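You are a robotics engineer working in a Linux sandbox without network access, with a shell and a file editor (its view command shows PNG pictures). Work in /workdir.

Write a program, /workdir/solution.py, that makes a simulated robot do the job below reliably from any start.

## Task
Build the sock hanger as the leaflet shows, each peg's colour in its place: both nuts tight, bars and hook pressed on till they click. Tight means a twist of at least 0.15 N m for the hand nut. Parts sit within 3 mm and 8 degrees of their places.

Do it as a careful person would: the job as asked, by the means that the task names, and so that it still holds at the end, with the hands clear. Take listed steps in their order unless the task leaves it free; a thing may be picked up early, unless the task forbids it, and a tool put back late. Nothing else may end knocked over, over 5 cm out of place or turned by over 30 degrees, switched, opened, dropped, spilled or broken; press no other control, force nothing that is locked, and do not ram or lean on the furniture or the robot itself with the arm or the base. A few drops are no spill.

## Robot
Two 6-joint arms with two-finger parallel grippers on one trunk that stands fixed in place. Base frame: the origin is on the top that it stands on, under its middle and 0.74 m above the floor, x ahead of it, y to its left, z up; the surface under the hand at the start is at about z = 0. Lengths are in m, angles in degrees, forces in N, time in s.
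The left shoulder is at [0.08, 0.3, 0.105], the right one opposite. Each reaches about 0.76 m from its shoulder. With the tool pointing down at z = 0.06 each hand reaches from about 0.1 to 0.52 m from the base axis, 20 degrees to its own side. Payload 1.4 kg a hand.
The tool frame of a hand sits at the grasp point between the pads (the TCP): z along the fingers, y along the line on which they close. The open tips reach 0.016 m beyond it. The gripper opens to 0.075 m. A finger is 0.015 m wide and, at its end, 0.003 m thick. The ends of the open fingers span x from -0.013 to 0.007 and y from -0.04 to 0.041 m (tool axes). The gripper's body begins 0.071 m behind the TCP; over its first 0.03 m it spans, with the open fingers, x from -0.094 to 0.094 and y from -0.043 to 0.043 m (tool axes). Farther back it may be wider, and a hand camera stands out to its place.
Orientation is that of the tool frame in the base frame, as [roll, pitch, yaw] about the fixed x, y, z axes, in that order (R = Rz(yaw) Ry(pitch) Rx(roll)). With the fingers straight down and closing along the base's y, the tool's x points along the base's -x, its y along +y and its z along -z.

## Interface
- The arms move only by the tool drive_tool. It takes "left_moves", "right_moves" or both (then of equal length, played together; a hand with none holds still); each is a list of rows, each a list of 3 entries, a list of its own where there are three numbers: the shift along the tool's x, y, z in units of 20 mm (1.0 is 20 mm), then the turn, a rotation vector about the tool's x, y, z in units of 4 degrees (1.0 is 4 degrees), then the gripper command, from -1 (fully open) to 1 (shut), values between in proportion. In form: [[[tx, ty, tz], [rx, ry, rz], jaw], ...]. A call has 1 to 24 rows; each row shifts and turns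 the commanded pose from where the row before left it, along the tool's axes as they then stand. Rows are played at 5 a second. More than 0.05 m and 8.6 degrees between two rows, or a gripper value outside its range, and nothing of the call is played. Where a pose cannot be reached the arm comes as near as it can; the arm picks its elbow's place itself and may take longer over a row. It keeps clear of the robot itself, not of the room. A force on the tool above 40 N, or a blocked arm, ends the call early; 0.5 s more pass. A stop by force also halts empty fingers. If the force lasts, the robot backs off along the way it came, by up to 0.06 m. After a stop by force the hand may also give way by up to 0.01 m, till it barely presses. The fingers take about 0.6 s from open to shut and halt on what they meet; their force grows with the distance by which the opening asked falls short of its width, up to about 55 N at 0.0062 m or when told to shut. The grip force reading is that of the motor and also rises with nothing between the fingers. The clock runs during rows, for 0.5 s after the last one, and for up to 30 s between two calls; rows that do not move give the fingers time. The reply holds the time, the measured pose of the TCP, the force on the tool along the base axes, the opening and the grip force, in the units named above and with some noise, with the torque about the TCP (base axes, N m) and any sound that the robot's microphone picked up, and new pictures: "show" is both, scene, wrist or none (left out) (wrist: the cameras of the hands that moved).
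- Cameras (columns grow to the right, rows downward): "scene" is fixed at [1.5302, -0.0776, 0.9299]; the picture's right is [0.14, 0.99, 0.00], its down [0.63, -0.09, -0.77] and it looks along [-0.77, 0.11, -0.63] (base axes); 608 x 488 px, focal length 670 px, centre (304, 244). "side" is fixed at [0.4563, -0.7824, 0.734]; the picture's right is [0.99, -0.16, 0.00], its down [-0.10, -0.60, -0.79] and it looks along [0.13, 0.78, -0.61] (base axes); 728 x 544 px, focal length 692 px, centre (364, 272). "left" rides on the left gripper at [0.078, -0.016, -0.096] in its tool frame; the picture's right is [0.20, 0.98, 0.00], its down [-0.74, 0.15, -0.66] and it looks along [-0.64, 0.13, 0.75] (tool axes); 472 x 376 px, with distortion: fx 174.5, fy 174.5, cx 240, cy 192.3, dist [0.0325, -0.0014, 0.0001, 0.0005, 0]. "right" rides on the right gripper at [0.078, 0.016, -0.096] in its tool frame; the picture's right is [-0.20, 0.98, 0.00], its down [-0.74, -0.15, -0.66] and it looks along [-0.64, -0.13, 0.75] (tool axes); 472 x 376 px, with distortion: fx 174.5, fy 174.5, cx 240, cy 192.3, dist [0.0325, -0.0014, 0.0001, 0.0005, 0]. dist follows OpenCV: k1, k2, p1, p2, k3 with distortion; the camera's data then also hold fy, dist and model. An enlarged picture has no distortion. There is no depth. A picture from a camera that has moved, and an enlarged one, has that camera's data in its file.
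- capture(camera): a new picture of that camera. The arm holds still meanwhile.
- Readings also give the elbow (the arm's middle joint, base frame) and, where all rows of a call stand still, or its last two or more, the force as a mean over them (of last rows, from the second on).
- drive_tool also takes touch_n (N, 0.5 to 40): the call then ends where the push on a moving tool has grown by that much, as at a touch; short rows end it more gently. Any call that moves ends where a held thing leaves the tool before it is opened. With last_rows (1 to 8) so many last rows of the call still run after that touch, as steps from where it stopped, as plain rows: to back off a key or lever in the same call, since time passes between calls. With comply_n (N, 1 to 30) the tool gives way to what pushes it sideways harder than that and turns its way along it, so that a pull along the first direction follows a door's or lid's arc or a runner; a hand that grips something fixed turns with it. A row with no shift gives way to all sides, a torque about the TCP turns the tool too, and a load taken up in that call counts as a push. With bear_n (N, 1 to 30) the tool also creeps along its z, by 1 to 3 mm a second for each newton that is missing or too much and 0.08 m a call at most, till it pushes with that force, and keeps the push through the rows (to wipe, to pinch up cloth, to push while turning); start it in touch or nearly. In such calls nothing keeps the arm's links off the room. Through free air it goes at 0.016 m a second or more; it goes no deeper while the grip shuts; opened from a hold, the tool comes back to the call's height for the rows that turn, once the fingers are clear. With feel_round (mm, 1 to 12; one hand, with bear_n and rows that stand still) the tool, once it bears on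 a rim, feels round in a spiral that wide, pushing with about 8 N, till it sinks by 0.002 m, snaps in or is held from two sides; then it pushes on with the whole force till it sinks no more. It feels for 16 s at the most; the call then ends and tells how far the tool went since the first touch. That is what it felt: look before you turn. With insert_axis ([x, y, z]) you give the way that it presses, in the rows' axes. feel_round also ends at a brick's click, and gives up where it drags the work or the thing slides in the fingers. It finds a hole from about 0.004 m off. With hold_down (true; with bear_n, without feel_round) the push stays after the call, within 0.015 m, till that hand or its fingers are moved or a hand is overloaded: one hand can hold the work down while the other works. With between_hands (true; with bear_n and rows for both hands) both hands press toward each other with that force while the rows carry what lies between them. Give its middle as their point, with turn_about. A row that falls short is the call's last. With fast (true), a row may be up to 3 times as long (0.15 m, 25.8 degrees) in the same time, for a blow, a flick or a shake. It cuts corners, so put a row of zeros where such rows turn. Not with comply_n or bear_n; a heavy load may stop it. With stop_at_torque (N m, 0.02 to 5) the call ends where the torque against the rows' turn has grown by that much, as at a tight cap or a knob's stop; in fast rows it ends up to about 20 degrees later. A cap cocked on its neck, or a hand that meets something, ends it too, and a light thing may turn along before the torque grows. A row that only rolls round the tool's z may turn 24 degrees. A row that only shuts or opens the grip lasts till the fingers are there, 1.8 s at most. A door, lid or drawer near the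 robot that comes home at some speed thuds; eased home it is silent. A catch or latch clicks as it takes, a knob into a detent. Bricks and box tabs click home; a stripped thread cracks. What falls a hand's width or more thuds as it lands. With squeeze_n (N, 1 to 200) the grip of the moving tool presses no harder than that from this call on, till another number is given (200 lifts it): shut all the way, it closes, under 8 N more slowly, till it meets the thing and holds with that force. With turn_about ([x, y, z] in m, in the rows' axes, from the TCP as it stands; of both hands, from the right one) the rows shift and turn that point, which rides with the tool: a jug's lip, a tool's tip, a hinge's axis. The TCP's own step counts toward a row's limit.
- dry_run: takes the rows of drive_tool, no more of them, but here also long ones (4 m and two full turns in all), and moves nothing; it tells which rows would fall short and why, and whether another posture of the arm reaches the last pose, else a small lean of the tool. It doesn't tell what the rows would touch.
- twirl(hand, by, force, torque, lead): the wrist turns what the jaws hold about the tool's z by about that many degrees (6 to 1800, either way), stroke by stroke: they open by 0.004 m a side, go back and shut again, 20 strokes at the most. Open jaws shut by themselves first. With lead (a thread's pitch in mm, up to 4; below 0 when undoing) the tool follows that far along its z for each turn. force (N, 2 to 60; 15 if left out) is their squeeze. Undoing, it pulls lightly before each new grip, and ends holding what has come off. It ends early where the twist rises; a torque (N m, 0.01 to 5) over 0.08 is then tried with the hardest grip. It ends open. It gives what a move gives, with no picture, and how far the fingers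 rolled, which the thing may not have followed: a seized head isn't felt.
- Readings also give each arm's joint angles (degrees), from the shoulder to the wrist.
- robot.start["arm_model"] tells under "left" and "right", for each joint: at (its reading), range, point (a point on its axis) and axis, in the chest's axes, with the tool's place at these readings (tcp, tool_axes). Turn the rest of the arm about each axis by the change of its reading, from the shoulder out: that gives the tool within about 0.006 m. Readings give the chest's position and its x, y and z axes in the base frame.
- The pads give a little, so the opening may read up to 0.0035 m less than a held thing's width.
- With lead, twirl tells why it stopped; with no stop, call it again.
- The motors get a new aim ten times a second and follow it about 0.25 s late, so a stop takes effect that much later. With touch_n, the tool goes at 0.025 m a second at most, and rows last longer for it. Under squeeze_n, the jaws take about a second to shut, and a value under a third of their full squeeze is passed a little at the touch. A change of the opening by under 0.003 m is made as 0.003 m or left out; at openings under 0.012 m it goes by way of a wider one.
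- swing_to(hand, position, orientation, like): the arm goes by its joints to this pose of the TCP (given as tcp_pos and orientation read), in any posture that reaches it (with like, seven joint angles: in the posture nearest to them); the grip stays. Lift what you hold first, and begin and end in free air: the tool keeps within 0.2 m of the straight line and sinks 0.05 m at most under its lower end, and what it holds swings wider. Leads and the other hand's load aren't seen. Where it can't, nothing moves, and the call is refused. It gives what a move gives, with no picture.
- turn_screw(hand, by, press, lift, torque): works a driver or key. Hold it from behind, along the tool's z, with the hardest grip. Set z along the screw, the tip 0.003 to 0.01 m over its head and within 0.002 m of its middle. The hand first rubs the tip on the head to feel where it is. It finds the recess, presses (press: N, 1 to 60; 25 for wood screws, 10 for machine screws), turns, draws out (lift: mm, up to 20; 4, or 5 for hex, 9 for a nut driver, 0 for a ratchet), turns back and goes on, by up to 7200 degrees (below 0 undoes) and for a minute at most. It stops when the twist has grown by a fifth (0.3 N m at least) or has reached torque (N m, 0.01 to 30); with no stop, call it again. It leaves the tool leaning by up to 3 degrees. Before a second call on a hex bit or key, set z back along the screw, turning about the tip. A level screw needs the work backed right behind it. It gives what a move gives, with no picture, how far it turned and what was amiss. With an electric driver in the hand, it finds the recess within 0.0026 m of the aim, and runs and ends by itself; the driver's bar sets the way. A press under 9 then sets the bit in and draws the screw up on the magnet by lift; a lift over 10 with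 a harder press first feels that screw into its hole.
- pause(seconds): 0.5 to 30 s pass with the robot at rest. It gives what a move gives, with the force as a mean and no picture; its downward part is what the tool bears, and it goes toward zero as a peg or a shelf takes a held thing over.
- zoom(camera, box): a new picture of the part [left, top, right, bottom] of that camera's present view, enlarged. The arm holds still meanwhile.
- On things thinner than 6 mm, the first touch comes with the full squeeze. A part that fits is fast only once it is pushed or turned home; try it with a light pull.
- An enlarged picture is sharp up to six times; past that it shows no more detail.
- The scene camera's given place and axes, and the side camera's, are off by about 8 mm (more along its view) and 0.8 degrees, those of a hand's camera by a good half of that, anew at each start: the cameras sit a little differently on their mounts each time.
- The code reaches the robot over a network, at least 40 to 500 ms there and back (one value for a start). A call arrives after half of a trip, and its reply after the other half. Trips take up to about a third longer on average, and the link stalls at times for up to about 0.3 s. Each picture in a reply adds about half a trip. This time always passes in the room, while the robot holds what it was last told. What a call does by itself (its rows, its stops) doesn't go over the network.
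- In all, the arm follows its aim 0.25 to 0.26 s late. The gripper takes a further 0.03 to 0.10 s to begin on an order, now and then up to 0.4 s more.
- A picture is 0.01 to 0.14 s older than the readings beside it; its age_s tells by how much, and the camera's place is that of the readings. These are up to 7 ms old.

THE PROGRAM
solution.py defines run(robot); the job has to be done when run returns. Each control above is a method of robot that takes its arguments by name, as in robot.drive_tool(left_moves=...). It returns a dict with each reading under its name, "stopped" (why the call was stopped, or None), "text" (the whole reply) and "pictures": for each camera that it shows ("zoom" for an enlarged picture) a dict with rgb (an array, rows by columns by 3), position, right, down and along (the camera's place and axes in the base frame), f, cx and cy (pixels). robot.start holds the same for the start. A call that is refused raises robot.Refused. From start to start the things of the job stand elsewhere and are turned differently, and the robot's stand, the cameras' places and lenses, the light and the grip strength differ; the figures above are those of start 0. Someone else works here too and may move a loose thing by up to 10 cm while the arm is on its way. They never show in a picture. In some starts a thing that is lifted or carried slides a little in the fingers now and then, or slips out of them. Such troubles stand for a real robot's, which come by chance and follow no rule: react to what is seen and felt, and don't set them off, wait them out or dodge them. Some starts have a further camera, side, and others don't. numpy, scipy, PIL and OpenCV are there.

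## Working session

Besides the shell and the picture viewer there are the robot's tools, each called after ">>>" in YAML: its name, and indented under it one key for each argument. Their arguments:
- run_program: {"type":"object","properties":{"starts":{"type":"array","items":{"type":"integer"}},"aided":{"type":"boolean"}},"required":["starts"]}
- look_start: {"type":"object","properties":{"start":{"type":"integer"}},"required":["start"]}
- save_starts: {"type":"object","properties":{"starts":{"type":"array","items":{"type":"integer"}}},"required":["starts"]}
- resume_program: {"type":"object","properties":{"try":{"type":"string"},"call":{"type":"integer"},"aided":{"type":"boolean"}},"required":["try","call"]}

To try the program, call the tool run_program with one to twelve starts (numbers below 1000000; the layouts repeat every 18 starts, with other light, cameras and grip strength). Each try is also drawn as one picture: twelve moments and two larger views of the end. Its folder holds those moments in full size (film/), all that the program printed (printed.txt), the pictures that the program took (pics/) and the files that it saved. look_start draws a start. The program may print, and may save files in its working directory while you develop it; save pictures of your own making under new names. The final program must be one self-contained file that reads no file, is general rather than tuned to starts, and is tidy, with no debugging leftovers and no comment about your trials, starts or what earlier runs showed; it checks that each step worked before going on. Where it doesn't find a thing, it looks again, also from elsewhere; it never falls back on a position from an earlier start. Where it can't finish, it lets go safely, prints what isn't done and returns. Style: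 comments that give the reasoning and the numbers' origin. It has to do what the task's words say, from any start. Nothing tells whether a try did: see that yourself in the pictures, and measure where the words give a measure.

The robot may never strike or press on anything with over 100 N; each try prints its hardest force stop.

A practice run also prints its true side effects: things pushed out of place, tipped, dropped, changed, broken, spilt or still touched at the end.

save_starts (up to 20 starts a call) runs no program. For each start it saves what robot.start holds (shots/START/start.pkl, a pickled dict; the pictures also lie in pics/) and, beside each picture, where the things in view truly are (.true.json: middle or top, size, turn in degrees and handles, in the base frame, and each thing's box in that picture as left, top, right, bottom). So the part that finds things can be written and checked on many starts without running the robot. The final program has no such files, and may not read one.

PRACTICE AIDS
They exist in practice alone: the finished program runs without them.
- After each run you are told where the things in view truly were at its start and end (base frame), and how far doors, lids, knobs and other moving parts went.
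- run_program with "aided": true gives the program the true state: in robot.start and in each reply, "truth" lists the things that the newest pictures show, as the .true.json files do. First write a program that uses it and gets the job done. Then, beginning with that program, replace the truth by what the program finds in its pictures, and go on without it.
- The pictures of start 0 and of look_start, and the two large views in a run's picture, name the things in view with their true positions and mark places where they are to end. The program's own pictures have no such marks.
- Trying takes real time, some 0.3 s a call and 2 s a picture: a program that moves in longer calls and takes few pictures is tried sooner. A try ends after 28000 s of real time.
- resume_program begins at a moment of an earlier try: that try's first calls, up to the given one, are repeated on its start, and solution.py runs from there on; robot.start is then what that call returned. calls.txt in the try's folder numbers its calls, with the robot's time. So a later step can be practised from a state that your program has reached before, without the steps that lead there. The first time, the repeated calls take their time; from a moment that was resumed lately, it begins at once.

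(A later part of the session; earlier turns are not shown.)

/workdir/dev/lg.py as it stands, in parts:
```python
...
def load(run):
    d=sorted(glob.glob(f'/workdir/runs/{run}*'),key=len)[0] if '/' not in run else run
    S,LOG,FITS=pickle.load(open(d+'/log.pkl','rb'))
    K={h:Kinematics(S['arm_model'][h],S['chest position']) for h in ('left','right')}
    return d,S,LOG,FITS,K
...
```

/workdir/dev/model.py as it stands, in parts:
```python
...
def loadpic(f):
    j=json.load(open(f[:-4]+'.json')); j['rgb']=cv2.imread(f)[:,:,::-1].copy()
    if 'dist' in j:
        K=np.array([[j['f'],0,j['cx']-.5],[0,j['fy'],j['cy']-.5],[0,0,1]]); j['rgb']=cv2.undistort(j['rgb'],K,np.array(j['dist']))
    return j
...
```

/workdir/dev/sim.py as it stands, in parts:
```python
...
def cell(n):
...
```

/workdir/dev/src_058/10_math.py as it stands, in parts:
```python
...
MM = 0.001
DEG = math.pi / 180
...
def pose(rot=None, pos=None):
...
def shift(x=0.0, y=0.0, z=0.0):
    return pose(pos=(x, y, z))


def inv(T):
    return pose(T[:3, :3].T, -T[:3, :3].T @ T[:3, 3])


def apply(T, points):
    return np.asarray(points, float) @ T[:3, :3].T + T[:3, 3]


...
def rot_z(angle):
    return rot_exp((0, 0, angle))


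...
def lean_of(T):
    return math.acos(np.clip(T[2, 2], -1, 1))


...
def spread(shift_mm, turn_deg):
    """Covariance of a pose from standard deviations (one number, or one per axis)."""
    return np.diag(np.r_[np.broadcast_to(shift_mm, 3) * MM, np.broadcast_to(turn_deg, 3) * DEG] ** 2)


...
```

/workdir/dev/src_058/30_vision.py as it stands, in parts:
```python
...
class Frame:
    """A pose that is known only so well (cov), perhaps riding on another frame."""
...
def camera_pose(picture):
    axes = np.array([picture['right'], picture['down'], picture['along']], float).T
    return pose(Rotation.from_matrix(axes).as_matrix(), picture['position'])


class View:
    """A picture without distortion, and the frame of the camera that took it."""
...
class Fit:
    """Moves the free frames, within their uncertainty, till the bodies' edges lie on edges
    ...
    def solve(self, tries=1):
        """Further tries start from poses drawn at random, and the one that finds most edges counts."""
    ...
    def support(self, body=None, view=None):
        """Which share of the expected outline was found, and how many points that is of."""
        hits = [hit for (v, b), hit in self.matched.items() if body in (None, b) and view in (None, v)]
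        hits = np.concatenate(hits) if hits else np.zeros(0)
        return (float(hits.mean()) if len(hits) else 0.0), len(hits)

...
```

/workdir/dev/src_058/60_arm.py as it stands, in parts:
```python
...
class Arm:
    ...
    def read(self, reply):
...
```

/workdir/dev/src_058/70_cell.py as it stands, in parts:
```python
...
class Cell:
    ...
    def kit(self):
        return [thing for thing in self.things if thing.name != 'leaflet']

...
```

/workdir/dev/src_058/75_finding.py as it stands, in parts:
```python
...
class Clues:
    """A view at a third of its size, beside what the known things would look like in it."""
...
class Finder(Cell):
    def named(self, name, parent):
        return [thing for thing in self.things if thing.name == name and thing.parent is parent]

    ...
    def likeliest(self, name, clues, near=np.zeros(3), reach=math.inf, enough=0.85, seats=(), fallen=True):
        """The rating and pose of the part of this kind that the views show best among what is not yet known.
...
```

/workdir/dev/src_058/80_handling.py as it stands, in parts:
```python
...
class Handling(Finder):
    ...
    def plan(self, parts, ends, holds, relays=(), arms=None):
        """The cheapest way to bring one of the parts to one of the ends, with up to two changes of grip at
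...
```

View /workdir/view/m101.png

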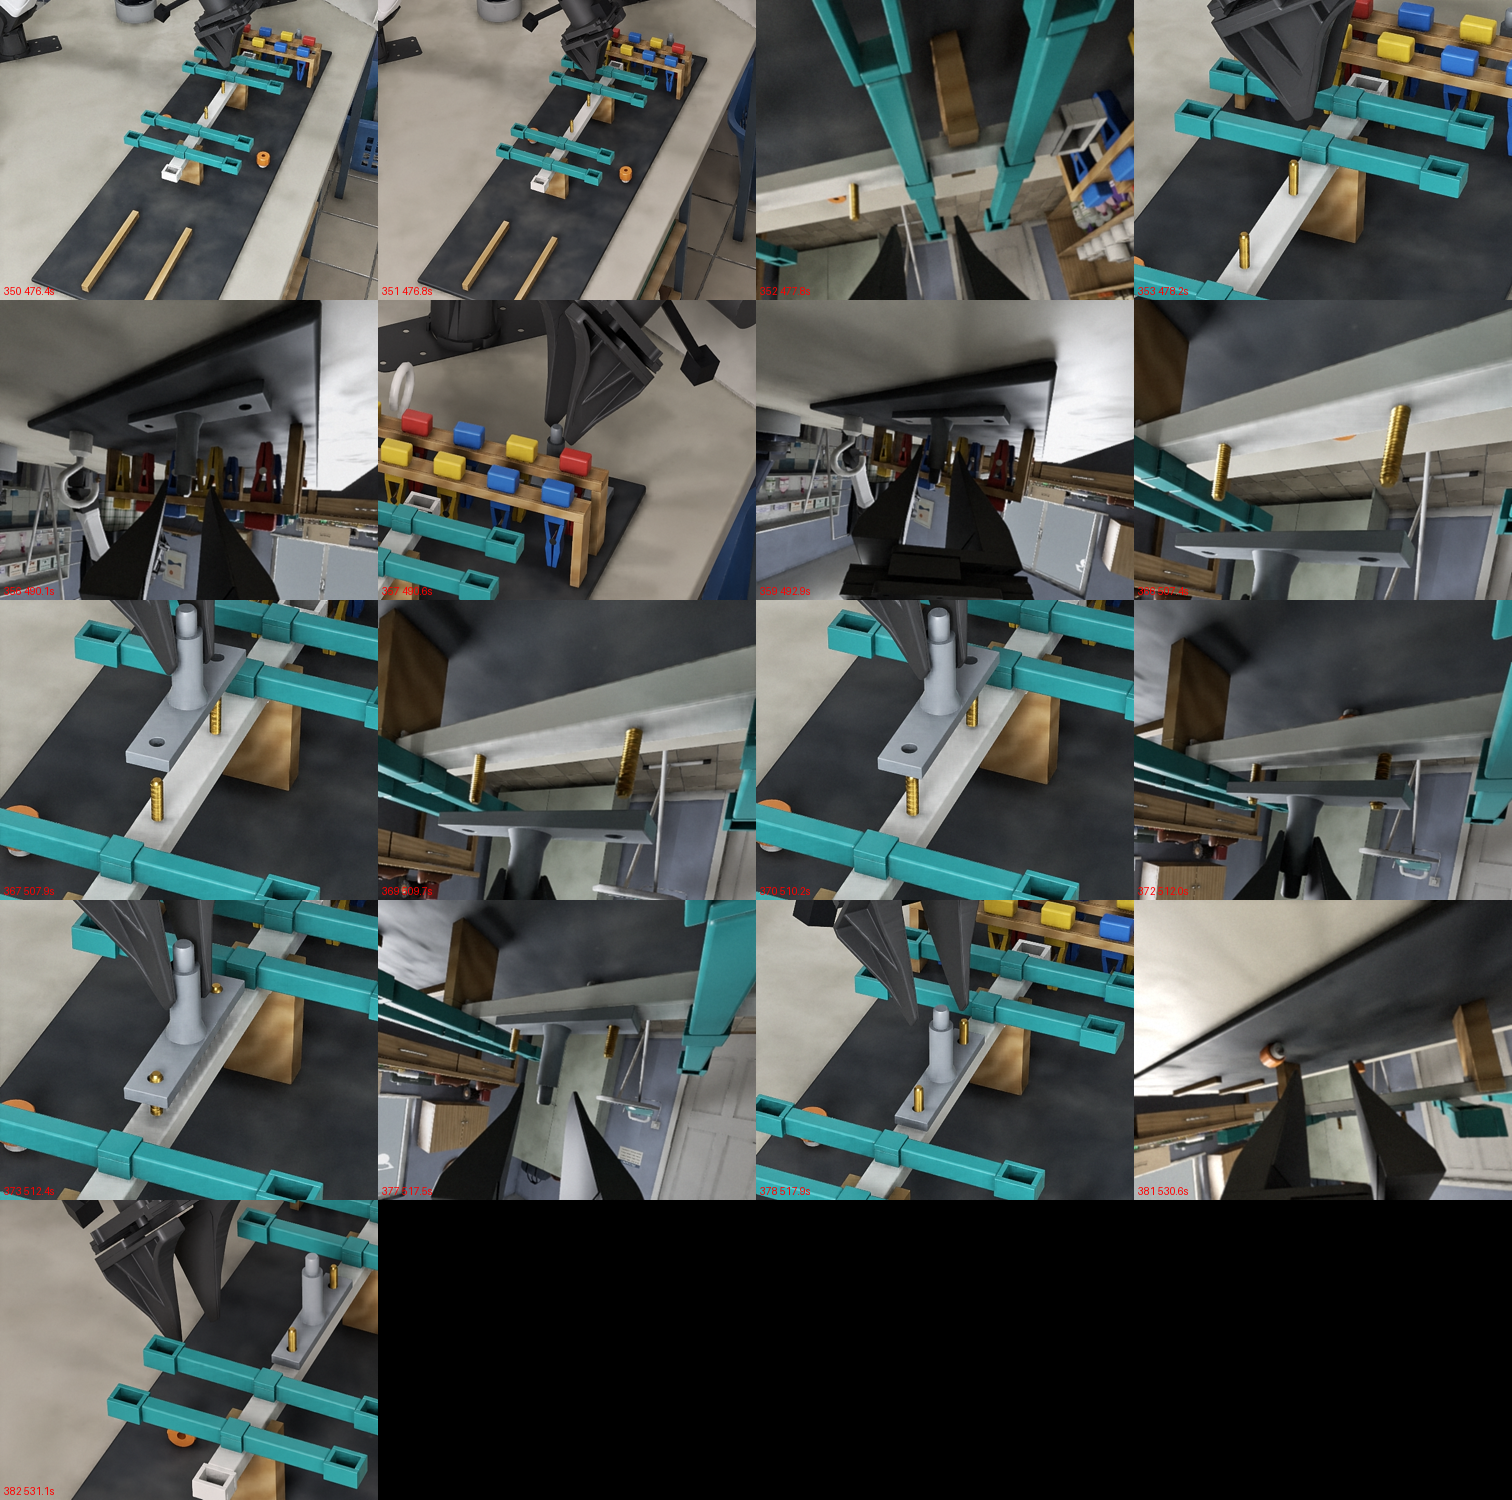

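```bash
cd /workdir; grep -n -B8 -A14 "nut is not" runs/057_start16/trace.txt | cut -c1-250 | head -60; echo; grep -n -B6 -A10 "nut is not" runs/054_start37/trace.txt | cut -c1-250 | head -40; grep -l "is not where it was" runs/0[45]*/trace.txt | while read f; do echo $f $(grep -h "is not where it was" $f | grep -v raise | sed 's/.*TROUBLE//' | sort | uniq -c | tr '\n' ';'); done
```

```text
252-[61 102s] fit 212 0.89/664 left:4.1,1.2 cam:0.9,0.0 cam:1.1,0.0 leaflet:13.7,2.3(0.94/303) cpu0.2
253-[61 102s] leaflet [-721.92  203.78   42.48   -2.36   -2.74   55.31]
254-[69 110s] fit 213 0.90/836 left:5.2,1.6 cam:1.2,0.0 cam:2.4,0.0 leaflet:4.3,0.5(0.90/354) cpu0.2
255-[69 110s] leaflet [-734.99  202.84    0.     -0.     -0.01   56.46]
256-[69 110s] checkpoint parked
257-[69 110s] cpu 11
258-[69 110s] plan nut 0.8 174 [('left', [-30.0, 100.0, 8.0], (35, 13), 62), ('left', [-0.0, -100.0, 8.0], (35, -10), 65)]
259-[72 116s] fit 214 0.75/529 left:1.5,0.4 cam:6.0,0.0 nut:2.3,0.0(0.01/87) cpu0.1
260:[72 116s] TROUBLE the nut is not where it was
261-[76 118s] fit 215 0.80/1952 tray:1.2,0.0(0.85/852) cpu0.3
262-[76 118s] tray [-1.2   0.24 -0.    0.   -0.01 -0.04]
263-[78 118s] fit 216 0.00/0 blue:0.0,0.0(0.00/0) cpu0.0
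264-[78 118s] fit 217 1.00/31 blue:0.6,1.3(1.00/31) cpu0.1
265-[78 118s] fit 218 0.96/49 blue:1.7,0.9(0.96/49) cpu0.0
266-[78 118s] fit 219 0.00/0 blue:0.0,0.0(0.00/0) cpu0.0
267-[78 118s] fit 220 0.00/0 yellow:0.0,0.0(0.00/0) cpu0.0
268-[78 118s] fit 221 1.00/20 yellow:1.6,0.9(1.00/20) cpu0.0
269-[78 118s] fit 222 0.00/0 yellow:0.0,0.0(0.00/0) cpu0.0
270-[78 118s] fit 223 1.00/12 yellow:1.0,1.2(1.00/12) cpu0.0
271-[78 118s] fit 224 0.00/0 red:0.0,0.0(0.00/0) cpu0.0
272-[78 118s] fit 225 1.00/24 red:1.3,0.2(1.00/24) cpu0.0
273-[78 118s] fit 226 0.00/0 bar:0.0,0.0(0.00/0) cpu0.0
274-[78 118s] fit 227 0.93/99 bar:0.7,0.7(0.93/99) cpu0.0

521-[647 994s] fit 281 0.83/1999 tray:0.7,0.4(0.77/943) cpu0.4
522-[647 994s] tray [ 0.49 -0.44 -0.   -0.   -0.01 -0.36]
523-[647 994s] checkpoint nut1
524-[647 994s] cpu 10
525-[647 994s] plan nut 3.1 110 [('left', [30.0, 100.0, 8.0], (50, -19), 43), ('left', [-37.0, -1.0, 106.0], (50, 9), 77)]
526-[651 1005s] fit 282 0.72/532 left:1.5,0.2 cam:0.6,0.0 nut:1.0,0.0(0.00/76) cpu0.1
527:[651 1005s] TROUBLE the nut is not where it was
528-[655 1009s] fit 283 0.82/1458 tray:0.2,0.0(0.75/808) cpu0.4
529-[655 1009s] tray [-0.17 -0.1  -0.   -0.   -0.01  0.03]
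530-[657 1009s] fit 284 0.00/0 blue:0.0,0.0(0.00/0) cpu0.0
531-[657 1009s] fit 285 1.00/10 blue:0.3,0.2(1.00/10) cpu0.0
532-[657 1009s] fit 286 0.96/23 blue:0.1,1.0(0.96/23) cpu0.0
533-[657 1009s] fit 287 0.00/0 blue:0.0,0.0(0.00/0) cpu0.0
534-[657 1009s] fit 288 0.00/0 yellow:0.0,0.0(0.00/0) cpu0.0
535-[657 1009s] fit 289 0.00/0 yellow:0.0,0.0(0.00/0) cpu0.0
536-[657 1009s] fit 290 0.00/0 yellow:0.0,0.0(0.00/0) cpu0.0
537-[657 1009s] fit 291 0.00/0 yellow:0.0,0.0(0.00/0) cpu0.0
runs/041_start0/trace.txt 1 the bar is not where it was left;
runs/041_start1/trace.txt 1 the bar is not where it was;
runs/041_start15/trace.txt 1 the bar is not where it was; 1 the nut is not where it was;
runs/041_start17/trace.txt 1 the bar is not where it was;
runs/041_start3/trace.txt 4 the leaflet is not where it was;
runs/041_start4/trace.txt 1 the blue is not where it was;
runs/041_start8/trace.txt 14 the nut is not where it was;
runs/043_start0/trace.txt 1 the bar is not where it was; 1 the leaflet is not where it was left;
runs/043_start1/trace.txt 1 the hook is not where it was;
runs/043_start14/trace.txt 2 the leaflet is not where it was;
runs/043_start15/trace.txt 1 the leaflet is not where it was;
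runs/043_start17/trace.txt 2 the bar is not where it was left;
runs/043_start2/trace.txt 1 the leaflet is not where it was;
runs/043_start3/trace.txt 1 the leaflet is not where it was left;
runs/043_start8/trace.txt 1 the hook is not where it was; 2 the hook is not where it was left;
runs/043_start9/trace.txt 1 the hook is not where it was;
runs/044_start0/trace.txt 4 the bar is not where it was;
runs/044_start17/trace.txt 1 the bar is not where it was;
runs/044_start3/trace.txt 1 the leaflet is not where it was;
runs/045_start3/trace.txt 3 the leaflet is not where it was;
runs/045_start4/trace.txt 2 the blue is not where it was;
runs/045_start6/trace.txt 1 the bar is not where it was;
runs/045_start7/trace.txt 1 the nut is not where it was;
runs/046_start18/trace.txt 1 the bar is not where it was left;
runs/046_start25/trace.txt 1 the post is not where it was;
runs/046_start27/trace.txt 1 the nut is not where it was;
runs/049_start19/trace.txt 16 the bar is not where it was; 1 the bar is not where it was left;
runs/049_start29/trace.txt 1 the nut is not where it was;
runs/049_start593456/trace.txt 11 the leaflet is not where it was;
runs/054_start37/trace.txt 1 the nut is not where it was;
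runs/056_start0/trace.txt 1 the bar is not where it was left;
runs/056_start13/trace.txt 1 the bar is not where it was left;
runs/056_start16/trace.txt 1 the bar is not where it was left;
runs/056_start3/trace.txt 1 the bar is not where it was left;
runs/056_start6/trace.txt 1 the bar is not where it was; 2 the bar is not where it was left;
runs/056_start7/trace.txt 1 the bar is not where it was;
runs/057_start0/trace.txt 1 the bar is not where it was left;
runs/057_start16/trace.txt 1 the nut is not where it was;
runs/057_start5/trace.txt 1 the bar is not where it was left;
runs/057_start6/trace.txt 1 the bar is not where it was left;
runs/057_start7/trace.txt 1 the bar is not where it was left;
runs/057_start8/trace.txt 2 the bar is not where it was left;
runs/057_start9/trace.txt 1 the bar is not where it was left;
```

```bash
cd /workdir; for r in 041_start15 041_start8 045_start7 046_start27 049_start29 054_start37 057_start16; do echo "== $r"; awk '/plan nut/{p=$0} /TROUBLE the nut is not where it was/{if(!n){print p; print; n=1; c=0}} n==1&&/locate nut/{print; c++; if(c>=2){n=2}}' runs/$r/trace.txt | cut -c1-200; done; ls runs/05[4-8]*/printed.txt | wc -l; grep -H "not where it was\.\|slipped" runs/05[58]*/printed.txt
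```

```text
== 041_start15
[61 114s] plan nut 0.8 214 [('left', [-30.0, 100.0, 8.0], (38, 18), 64), ('left', [-0.0, -100.0, 8.0], (38, 0), 67)]
[64 123s] TROUBLE the nut is not where it was
[72 126s] locate nut 1.1 [-96.25  32.82   7.99   0.01   0.   126.46]
[75 131s] locate nut 1.13 [-95.35  33.18   7.99   0.01   0.   175.84]
== 041_start8
[487 628s] plan nut 19.1 886 [('left', [39.0, 12.0, 90.0], (85, -46), 71), ('left', [38.0, 0.0, 105.0], (72, 69), 32)]
[497 658s] TROUBLE the nut is not where it was
[509 676s] locate nut 0.97 [ 39.02  15.36  89.99 -14.54 -10.84 -16.04]
[519 694s] locate nut 0.98 [ 39.62  16.31  89.2  -16.59  -8.47  44.69]
== 045_start7
[568 722s] plan nut 2.7 136 [('left', [30.0, 100.0, 8.0], (47, -13), 51), ('left', [-37.0, -0.0, 106.0], (47, 10), 74)]
[572 734s] TROUBLE the nut is not where it was
[580 737s] locate nut 1.02 [ 41.93  33.21   8.03  -0.02   0.03 -37.33]
[584 750s] locate nut 1.15 [ 42.56  33.89   8.03  -0.02   0.03 -37.42]
== 046_start27
[48 99s] plan nut 0.8 170 [('left', [-31.0, 100.0, 8.0], (35, 15), 60), ('left', [0.0, -100.0, 8.0], (35, 0), 64)]
[51 106s] TROUBLE the nut is not where it was
[56 109s] locate nut 0.98 [-88.22  81.05   7.99   0.01   0.01 107.84]
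[59 115s] locate nut 1.12 [ -87.3    81.15    7.99   -0.01    0.   -131.51]
== 049_start29
[64 123s] plan nut 0.8 178 [('left', [-29.0, 100.0, 8.0], (38, 10), 63), ('left', [0.0, -100.0, 8.0], (38, 10), 67)]
[68 132s] TROUBLE the nut is not where it was
[76 135s] locate nut 0.96 [-109.29  105.1     8.     -0.      0.   -152.23]
[79 145s] locate nut 1.06 [-108.91  105.36    8.      0.      0.     72.05]
== 054_start37
[647 994s] plan nut 3.1 110 [('left', [30.0, 100.0, 8.0], (50, -19), 43), ('left', [-37.0, -1.0, 106.0], (50, 9), 77)]
[651 1005s] TROUBLE the nut is not where it was
[659 1009s] locate nut 1.12 [  48.02   47.31    8.05   -0.05    0.02 -131.82]
[663 1022s] locate nut 1.21 [48.36 47.92  8.05 -0.    0.04  6.44]
== 057_start16
[69 110s] plan nut 0.8 174 [('left', [-30.0, 100.0, 8.0], (35, 13), 62), ('left', [-0.0, -100.0, 8.0], (35, -10), 65)]
[72 116s] TROUBLE the nut is not where it was
[80 118s] locate nut 0.92 [-84.88  66.9   18.24  76.78 -48.02 -40.96]
[85 129s] locate nut 1.09 [ -85.58   66.79   17.92  108.75   30.77 -106.4 ]
57
runs/055_start69/printed.txt:Trying again, as the bar slipped from the fingers.
runs/055_start812346/printed.txt:Trying again, as the bar slipped from the fingers.
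runs/055_start812346/printed.txt:Trying again, as the bar is not where it was.
runs/055_start812346/printed.txt:Trying again, as the bar slipped from the fingers.
runs/058_start111/printed.txt:Trying again, as the nut is not where it was.
runs/058_start114/printed.txt:Trying again, as the blue peg slipped from the fingers.
```

```bash
cd /workdir
cat src/30_vision.py
```

```text
# ---------------------------------------------------------------- fitting shapes to pictures

class Frame:
    """A pose that is known only so well (cov), perhaps riding on another frame."""

    def __init__(self, T, cov=None, parent=None, shape=None, name=''):
        self.T, self.cov, self.parent, self.shape, self.name = T, cov, parent, shape, name

    def __str__(self):
        return self.name + ' peg' * (self.name in COLOURS)

    def world(self):
        return self.T if self.parent is None else self.parent.world() @ self.T

    def chain(self):
        return [self] + (self.parent.chain() if self.parent else [])


ROOM = Frame(np.eye(4))


def colour_features(rgb):
    """Log brightness and two chroma values; shading changes only the first."""
    rgb = np.asarray(rgb, np.float32) + 14  # the offset keeps the grain of dark areas small
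    total = rgb.sum(-1)
    return np.stack([0.5 * np.log(total), 2.2 * (rgb[..., 0] - rgb[..., 2]) / total,
                     1.3 * (2 * rgb[..., 1] - rgb[..., 0] - rgb[..., 2]) / total], -1)


PAINT_FEATURES = colour_features(list(PAINT.values()))


def camera_pose(picture):
    axes = np.array([picture['right'], picture['down'], picture['along']], float).T
    return pose(Rotation.from_matrix(axes).as_matrix(), picture['position'])


class View:
    """A picture without distortion, and the frame of the camera that took it."""

    def __init__(self, picture, eye):
        self.rgb, self.eye = np.asarray(picture['rgb']), eye
        self.f, self.centre = picture['f'], np.array([picture['cx'], picture['cy']]) - 0.5
        self.size = np.array(self.rgb.shape[1::-1])
        self.blurred, self.shades = {}, []

    def features(self, blur):
        if blur not in self.blurred:
            self.blurred[blur] = colour_features(cv2.GaussianBlur(self.rgb.astype(np.float32), (0, 0), blur))
        return self.blurred[blur]

    def pixels(self, points):
        local = apply(inv(self.eye.world()), points)
        return self.centre + self.f * local[..., :2] / np.maximum(local[..., 2:], 1e-3)

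    def rays(self, pixels):
        flat = (np.asarray(pixels, float) - self.centre) / self.f
        return unit(np.concatenate([flat, np.ones_like(flat[..., :1])], -1)) @ self.eye.world()[:3, :3].T

    def colours(self, points, blur):
        return cv2.remap(self.features(blur), self.pixels(points)[None].astype(np.float32), None, cv2.INTER_LINEAR)[0]

    def shows(self, body):
        """Whether the ball round a body reaches into the picture."""
        x, y, z = apply(inv(self.eye.world()) @ body.world(), body.shape.middle)
        low, high = -self.centre / self.f, (self.size - self.centre) / self.f
        inside = np.r_[(x, y) - low * z, high * z - (x, y)] / np.hypot(1, np.r_[low, high])
        return min(inside.min(), z) > -body.shape.radius


def first_hits(bodies, origin, rays, own=None, skip=None):
    """Distance to, and paint of, what each ray meets first; of the body `own`, each ray skips one solid."""
    distance, paint = np.full(len(rays), np.inf), np.full(len(rays), -1)
    for body in bodies:
        T = body.world()
        start = (origin - T[:3, 3]) @ T[:3, :3]
        to_middle = T[:3, :3] @ (body.shape.middle - start)
        beside = to_middle @ to_middle - np.maximum(rays @ to_middle, 0) ** 2
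        near = np.nonzero(beside < body.shape.radius ** 2)[0]
        if len(near):
            d, p = body.shape.cast(start, rays[near] @ T[:3, :3], skip[near] if body is own else None)
            paint[near], distance[near] = np.where(d < distance[near], p, paint[near]), np.minimum(d, distance[near])
    return distance, paint


class Outline:
    """Points along those edges of a body that a view should show, with the colour step
    that is to be expected across each."""

    def __init__(self, view, body, scene, spacing):
        self.view, self.body = view, body
        shape, to_body = body.shape, inv(body.world()) @ view.eye.world()
        eye, to_cam = to_body[:3, 3], inv(to_body)
        sight = (shape.a + shape.b) / 2 - eye
        front1, front2 = np.sum(shape.n1 * sight, 1) < 0, np.sum(shape.n2 * sight, 1) < 0
        edges = np.nonzero(shape.drawn & ((front1 != front2) | (front1 & shape.sharp)))[0]
        a, b = apply(to_cam, shape.a[edges]), apply(to_cam, shape.b[edges])

        # Cut the edges to the field of view, then space the points evenly in the picture.
        low, high = (4 - view.centre) / view.f, (view.size - 5 - view.centre) / view.f
        walls = np.array([[1, 0, -low[0]], [-1, 0, high[0]], [0, 1, -low[1]], [0, -1, high[1]], [0, 0, 1]]).T
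        room_a, room_b = (p @ walls - [0, 0, 0, 0, 0.015] for p in (a, b))
        cut = room_a / np.where(room_a == room_b, 1e-12, room_a - room_b)
        t0, t1 = np.where(room_a < 0, cut, 0).max(1), np.where(room_b < 0, cut, 1).min(1)
        keep = (t0 < t1) & ~((room_a < 0) & (room_b < 0)).any(1)
        edges, a, b, t0, t1 = edges[keep], a[keep], b[keep], t0[keep], t1[keep]
        a, b = a + t0[:, None] * (b - a), a + t1[:, None] * (b - a)
        length = view.f * np.linalg.norm(a[:, :2] / a[:, 2:] - b[:, :2] / b[:, 2:], axis=1)
        count = np.floor(length / spacing + (edges * 0.618) % 1).astype(int)
        which = np.repeat(np.arange(len(edges)), count)
        s = (np.arange(len(which)) - np.repeat(np.cumsum(count) - count, count) + 0.5) / count[which]
        s = s * a[which, 2] / (s * a[which, 2] + (1 - s) * b[which, 2])
        edge, t = edges[which], t0[which] + s * (t1 - t0)[which]

        # A rounded edge shows where the line of sight grazes it; a crease shows at its crest.
        run = shape.b[edge] - shape.a[edge]
        core = shape.a[edge] + t[:, None] * run
        crest = unit(shape.n1[edge] + shape.n2[edge])
        out = unit(np.cross(run, core - eye))
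        out *= np.where(np.sum(out * crest, 1) < 0, -1, 1)[:, None]
        rim = (front1 != front2)[edge]
        bulge = np.where(rim[:, None], out, crest)
        local = core + shape.r[edge, None] * bulge
        sight = (local - eye) @ body.world()[:3, :3].T
        distance = np.linalg.norm(sight, axis=1)
        behind, paint = first_hits(scene, view.eye.world()[:3, 3], unit(sight), body, shape.owner[edge])
        own = shape.paints[shape.owner[edge]]
        slack = 0.8 * MM + 1.5 * shape.r[edge]
        seen = (behind > distance - slack) & ~((behind < distance + slack) & (paint == own))

        # Shading can reverse a small step in brightness, but hardly a large one, nor one in hue.
        step = np.where((rim & (paint >= 0))[:, None], PAINT_FEATURES[paint] - PAINT_FEATURES[own], 0)
        step[:, 1:] = np.where((rim & (paint < 0))[:, None], -PAINT_FEATURES[own, 1:], step[:, 1:])
        hued = np.linalg.norm(step[:, 1:], axis=1) > 0.3
        step[:, 0] *= np.where(hued, 0.2, np.abs(step[:, 0]) > 0.3)
        step[~hued, 1:] = 0
        self.step = unit(step)[seen]
        self.plain = (rim & (paint != own))[seen]
        self.local = local[seen]
        normal = (out @ to_cam[:3, :3].T)[seen]
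        self.normal = unit(normal[:, :2])
        self.start = view.pixels(apply(body.world(), self.local))

    def offsets(self):
        """How far each point lies outside the place where it was drawn (pixels)."""
        return np.sum((self.view.pixels(apply(self.body.world(), self.local)) - self.start) * self.normal, 1)

    def gradient(self):
        """The change of the offsets as the points move along the base axes."""
        eye = self.view.eye.world()
        cam = apply(inv(eye) @ self.body.world(), self.local)
        rate = np.c_[self.normal, -np.sum(self.normal * cam[:, :2], 1) / cam[:, 2]] * self.view.f / cam[:, 2:]
        return rate @ eye[:3, :3].T

    def jacobian(self, free):
        points, rate = apply(self.body.world(), self.local), self.gradient()
        out = np.zeros((len(points), 6 * len(free)))
        for i, frame in enumerate(free):
            sign = (frame in self.body.chain()) - (frame in self.view.eye.chain())
            if sign:
                T = frame.world()
                out[:, 6 * i:6 * i + 6] = sign * np.c_[rate @ T[:3, :3], np.cross(points - T[:3, 3], rate) @ T[:3, :3]]
        return out

    def profile(self, steps, pitch, blur):
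        """How much the picture looks like each point's edge, at `steps` places to either side."""
        along = np.arange(-steps - 1, steps + 2) * pitch
        total = 0
        for aside in (-1.5, 0.0, 1.5):
            at = (self.start + aside * pitch * self.normal[:, ::-1] * (1, -1))[:, None] + along[:, None] * self.normal[:, None]
            total = total + cv2.remap(self.view.features(blur), at.astype(np.float32), None, cv2.INTER_LINEAR,
                                      borderMode=cv2.BORDER_REPLICATE)
        slope = (total[:, 2:] - total[:, :-2]) * (blur + 0.7) / (6 * pitch)
        size = np.linalg.norm(slope, axis=2)
        agree = np.einsum('nsk,nk->ns', slope, self.step)
        known = self.step.any(1)[:, None]
        return np.where(known, np.clip(agree, 0, None) * 0.6 + 0.4 * size * (agree > 0), 0.6 * size)


def edge_score(strength):
    return strength / (strength + 0.04)  # a slope of 0.04 is a faint edge, some four times the grain


def edge_peaks(strength, pitch, most=4):
    """Places (pixels) and strengths of the best few edges in each profile."""
    mid, before, after = strength[:, 1:-1], strength[:, :-2], strength[:, 2:]
    peak = np.where((mid > before) & (mid >= after) & (mid > 0.012), mid, 0)
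    best = np.argsort(-peak, 1)[:, :most]
    mid, before, after, peak = (np.take_along_axis(v, best, 1) for v in (mid, before, after, peak))
    fine = 0.5 * (before - after) / np.minimum(before - 2 * mid + after, -1e-9)
    return (best + 1 - strength.shape[1] // 2 + np.clip(fine, -0.5, 0.5)) * pitch, peak


class Fit:
    """Moves the free frames, within their uncertainty, till the bodies' edges lie on edges
    in the views. `scene` is all that can hide them or lie behind them."""

    NOISE = 1.2  # pixels; more than an edge's scatter, since neighbouring points err alike

    def __init__(self, views, bodies, scene, free, random=None):
        self.views, self.bodies, self.scene, self.free = views, bodies, scene, free
        self.priors = [frame.T.copy() for frame in free]
        self.prior_cov = np.zeros((6 * len(free),) * 2)
        for i, frame in enumerate(free):
            self.prior_cov[6 * i:6 * i + 6, 6 * i:6 * i + 6] = frame.cov
        self.prior_info = np.linalg.inv(self.prior_cov)
        self.cov, self.outlines, self.matched = self.prior_cov, [], {}
        self.random = random or np.random.default_rng(0)

    def draw(self, spacing):
        """Lays out the outlines, with their points so many pixels apart. Returns whether any is in view."""
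        drawn = []
        for view in self.views:
            scene = [body for body in self.scene + view.shades if view.shows(body)]
            drawn += [Outline(view, body, scene, spacing) for body in self.bodies if body in scene]
        self.outlines = [o for o in drawn if len(o.local)]
        return bool(self.outlines)

    def strayed(self):
        return np.concatenate([pose_step(prior, frame.T) for prior, frame in zip(self.priors, self.free)])

    def move(self, step):
        for i, frame in enumerate(self.free):
            frame.T = step_pose(frame.T, step[6 * i:6 * i + 6])

    def jacobian(self):
        return np.concatenate([o.jacobian(self.free) for o in self.outlines])

    def search(self, scale):
        """Tries many poses at random and closes in on the best; this gets past wrong edges
        that would trap the refinement. Returns how widely it looked (pixels)."""
        if not self.draw(9):
            return 0.0
        J, cov = self.jacobian(), self.prior_cov * scale ** 2
        width = float(np.clip(3 * np.percentile(np.sqrt(np.sum(J @ cov * J, 1)), 80), 4, 90))
        pitch = max(1.0, width / 24)
        steps = int(width / pitch) + 2
        strength = np.concatenate([o.profile(steps, pitch, round(max(1.0, 0.7 * pitch), 1)) for o in self.outlines])
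        some = self.random.permutation(len(J))[:500]
        J, score = (J[some] / pitch).astype(np.float32), edge_score(strength[some]).astype(np.float32)
        score -= score.mean(1, keepdims=True)
        score[:, [0, -1]] = 0
        mean, strayed, rows = np.zeros(len(cov)), self.strayed(), np.arange(len(J)) * score.shape[1]
        for soften in (3.0, 2.2, 1.6, 1.2, 0.9, 0.6, 0.4):
            soft = cv2.GaussianBlur(score, (2 * int(3 * soften) + 3, 1), soften).ravel()
            trials = mean + self.random.standard_normal((1200, len(cov))) @ np.linalg.cholesky(cov).T
            at = np.clip(trials.astype(np.float32) @ J.T + steps + 0.5, 0, 2 * steps).astype(np.int32)
            far = np.sum((trials + strayed) @ self.prior_info * (trials + strayed), 1)
            best = trials[np.argsort(0.1 * far - soft[at + rows].sum(1))[:40]]
            mean, cov = best[:15].mean(0), 1.2 * np.cov(best.T) + 0.08 * cov
        self.move(mean)
        return width

    def refine(self, widths):
        """Least squares on the nearest likely edges, with an ever narrower idea of near."""
        self.matched = {}
        if not self.draw(6):
            return
        steps = int(2.5 * widths[0]) + 2
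        place, strength = edge_peaks(np.concatenate([o.profile(steps, 1.0, 0.9) for o in self.outlines]), 1.0)
        merit = edge_score(strength) * np.sqrt(strength / np.maximum(strength[:, :1], 1e-9))
        rows = np.arange(len(place))
        for width in widths:
            J = self.jacobian()
            miss = place - np.concatenate([o.offsets() for o in self.outlines])[:, None]
            likely = merit * np.exp(-0.5 * (miss / width) ** 2)
            pick = likely.argmax(1)
            miss, weight = miss[rows, pick], likely[rows, pick] / self.NOISE ** 2
            self.cov = np.linalg.inv(J.T * weight @ J + self.prior_info)
            self.move(self.cov @ (J.T @ (weight * miss) - self.prior_info @ self.strayed()))
        found = np.split((np.abs(miss) < 1.5) & (strength[rows, pick] > 0.02),
                         np.cumsum([len(o.local) for o in self.outlines])[:-1])
        self.matched = {(o.view, o.body): hit[o.plain] for o, hit in zip(self.outlines, found)}

    def polish(self):
        self.refine((4, 3, 2.5, 2))
        self.refine((2, 1.5, 1.2, 1, 1))

    def solve(self, tries=1):
        """Further tries start from poses drawn at random, and the one that finds most edges counts."""
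        results = []
        for attempt in range(tries):
            if attempt:
                self.undo()
                self.move(np.linalg.cholesky(self.prior_cov) @ self.random.standard_normal(len(self.prior_cov)))
            scale = 1.0
            while self.search(scale) > 14 and scale > 0.05:
                scale *= 0.35
            self.polish()
            results.append((self.rating(), [frame.T for frame in self.free], self.cov, self.matched))
        _, Ts, self.cov, self.matched = best_of(results)
        self.put(Ts)
        return self

    def insist(self, body, covs):
        """A load may show so few edges in the first view that a wrong pose, farther along another view's line of
        sight, rates as well as the right one. So it is fitted with each of these uncertainties, and each time
        sought anew in the first view alone, within what the others allow. Returns the best of these fits."""
        view, results = self.views[0], []
        for body.cov in covs:
            self.undo()
            fit = Fit(self.views, self.bodies, self.scene, self.free, self.random).solve()
            alone = Fit([view], [body], self.scene, self.free, self.random)
            others = [o.jacobian(self.free) for o in fit.outlines if (o.view, o.body) != (view, body)]
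            alone.prior_info = fit.prior_info + 0.1 * sum(J.T @ J for J in others)
            alone.prior_cov = np.linalg.inv(alone.prior_info)
            alone.solve(3)
            fit.polish()
            results.append((0.5 * alone.rating() + fit.support(body)[0] + fit.rating(), fit, [frame.T for frame in self.free]))
        _, fit, Ts = best_of(results)
        self.put(Ts)
        return fit

    def support(self, body=None, view=None):
        """Which share of the expected outline was found, and how many points that is of."""
        hits = [hit for (v, b), hit in self.matched.items() if body in (None, b) and view in (None, v)]
        hits = np.concatenate(hits) if hits else np.zeros(0)
        return (float(hits.mean()) if len(hits) else 0.0), len(hits)

    def rating(self):
        """The support, less for few points, which can match by chance."""
        support, count = self.support()
        return support * count / (count + 15)

    def shows(self, body=None, least=0.4, view=None):
        """Whether enough of an outline was found; the fewer its points, the less they tell against it."""
        support, count = self.support(body, view)
        return support > least - 1 / math.sqrt(count + 1)

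    def agrees(self):
        """A right fit finds 0.6 to 0.9 of the outlines in each view, and a wrong one 0.45 at most."""
        return all(self.shows(least=0.55, view=view) for view in self.views)

    def cov_of(self, frame):
        i = 6 * self.free.index(frame)
        return self.cov[i:i + 6, i:i + 6]

    def put(self, Ts):
        for frame, T in zip(self.free, Ts):
            frame.T = T.copy()

    def undo(self):
        self.put(self.priors)
```

```bash
cd /workdir; export OMP_NUM_THREADS=1 OPENBLAS_NUM_THREADS=1; grep -n "PAINT" src/20_shape.py; sed -n '/^PAINT = /,/^PAINTS/p' src/20_shape.py; sed -n '/def spread/,/^def best_of/p' src/10_math.py | head -40
cat > dev/st111.py <<'EOF'
exec(open('/workdir/dev/sim.py').read())
def say(*a): print(*a)
d='/workdir/runs/058_start111'
calls=[l.split() for l in open(d+'/calls.txt')]
z=[int(c[0]) for c in calls if c[3]=='zoom']
fs=sorted(glob.glob(d+'/pics/*_zoom.png'),key=lambda f:int(os.path.basename(f).split('_')[0]))
pf=dict(zip(z,fs[len(fs)-len(z):]))
c=cell(3); c.things.remove(c.leaflet)
for b,x in zip(c.named('bar',c.tray),(-135,-80,80,135)): b.parent=c.spine; b.T=shift(x*MM)
p=c.named('post',c.tray)[0]; p.parent=c.spine; p.T=np.eye(4)
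nuts=c.named('nut',c.tray); nuts[0].T=pose(pos=(.03,.1,.008)); c.things.remove(nuts[1])
c.tray.T=pose(rot_z(-45.5*DEG),(0.519,-0.014,0))
V={}
for n in (385,386,387,388,389,390,392,393,396,397,399,381,382,434,435,436,437,440,442):
    pic=loadpic(pf[n]); hand=pic['position'][2]<.5
    eye=Frame(camera_pose(pic),spread(8,3) if hand else spread((8,8,14),.8))
    v=View(pic,eye); f=Fit([v],c.kit(),c.things,[eye]).solve(8 if hand else 3); V[n]=(pic,eye.T)
    print(n,hand,round(pic['f']),'%.2f/%d'%f.support())
pickle.dump(V,open('/workdir/dev/st111.pkl','wb'))
EOF
python3 dev/st111.py
```

```text
6:PAINT = {'mat': (69, 70, 74), 'table': (195, 192, 184), 'white': (215, 215, 218),
12:PAINTS = list(PAINT)
34:        self.paint, self.r, self.lines = PAINTS.index(paint), r, lines
92:        near &= self.paints != PAINTS.index('clear')
PAINT = {'mat': (69, 70, 74), 'table': (195, 192, 184), 'white': (215, 215, 218),
         'teal': (45, 145, 145), 'wood': (165, 122, 72), 'orange': (215, 130, 45),
         'brass': (170, 135, 40), 'grey': (126, 129, 136), 'blue': (40, 95, 190),
         'yellow': (195, 168, 40), 'red': (180, 42, 46), 'black': (26, 26, 27),
         'steel': (105, 105, 108), 'hole': (35, 25, 20), 'paper': (205, 203, 200),
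         'clear': (0, 0, 0)}  # clear things are in the arms' way, but hide nothing
PAINTS = list(PAINT)
def spread(shift_mm, turn_deg):
    """Covariance of a pose from standard deviations (one number, or one per axis)."""
    return np.diag(np.r_[np.broadcast_to(shift_mm, 3) * MM, np.broadcast_to(turn_deg, 3) * DEG] ** 2)


def standing(shift_mm, turn_deg):
    """Covariance of the pose of a thing that stands on a level surface."""
    return spread((shift_mm, shift_mm, 0.01), (0.01, 0.01, turn_deg))
385 False 902 0.94/863
386 False 1848 0.96/977
387 False 1430 0.97/775
388 False 2823 0.96/896
389 False 1589 0.94/838
390 False 3109 0.95/955
392 True 180 0.86/391
393 True 180 0.86/391
396 True 204 0.71/337
397 False 2441 0.91/575
399 True 181 0.56/326
381 True 220 0.52/451
382 False 4496 0.91/748
434 False 1316 0.92/952
435 False 2675 0.90/1095
436 False 1469 0.95/871
437 False 2973 0.93/991
440 True 180 0.81/246
442 True 450 0.95/174
```

```bash
cd /workdir; export OMP_NUM_THREADS=1 OPENBLAS_NUM_THREADS=1
cat > dev/st111b.py <<'EOF'
exec(open('/workdir/dev/st111.py').read().split("V={}")[0])
V=pickle.load(open('/workdir/dev/st111.pkl','rb'))
def view(n): return View(V[n][0],Frame(V[n][1]))
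def clues(ns): return [Clues(view(n),c.things+c.stand) for n in ns]
def desc(T): L=inv(c.tray.T)@T; return (apply(L,(0,0,.0145))*1e3).round(1),round(lean_of(L)/DEG),round(math.degrees(math.atan2(L[1,2],L[0,2])))
if __name__=='__main__':
  for ns in ((387,388),(387,388,393),(387,388,389,390,393)):
    r,T=c.likeliest('nut',clues(ns),near=apply(c.tray.T,(0,-.1,.05)),reach=.196,enough=1.1); print(ns,r,desc(T))
    r,T=c.likeliest('nut',clues(ns),near=apply(c.tray.T,(0,-.1,.05)),reach=.196,enough=2); print(ns,r,desc(T))
  r,T=c.likeliest('nut',clues((434,435,442)),near=apply(c.tray.T,(0,0,.05)),reach=.196,enough=1.1); print(r,desc(T))
EOF
python3 dev/st111b.py
```

```text
locate nut 0.67 [  70.34  -76.05    8.      0.      0.   -171.27]
(387, 388) 0.669801039426938 (array([ 70.3, -76.1,  22.5]), 0, -168)
locate nut 0.67 [  70.53  -76.38    8.      0.      0.   -178.41]
(387, 388) 0.6660000354603888 (array([ 70.5, -76.4,  22.5]), 0, -178)
locate nut 0.85 [ 65.38 -76.72  32.46 -24.   175.36  -8.11]
(387, 388, 393) 0.8519815074565911 (array([ 66.3, -77.9,  18. ]), 174, -54)
locate nut 0.89 [ 65.79 -77.35  32.25 -78.13 161.82  -5.7 ]
(387, 388, 393) 0.8940727889295761 (array([ 66.2, -78.1,  17.8]), 176, -61)
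locate nut 1.03 [  65.05  -75.39   32.33   95.29 -150.     16.53]
(387, 388, 389, 390, 393) 1.0302139259545655 (array([ 66.2, -77.8,  18.1]), 169, -66)
locate nut 1.03 [  65.11  -75.21   32.46   91.37 -152.54   17.44]
(387, 388, 389, 390, 393) 1.0251752847966489 (array([ 66.3, -77.8,  18.2]), 169, -66)
locate nut 0.93 [  36.59  142.26   -3.61   11.55   -7.35 -103.87]
0.9262626262626263 (array([ 33.6, 142. ,  10.6]), 12, -175)
```

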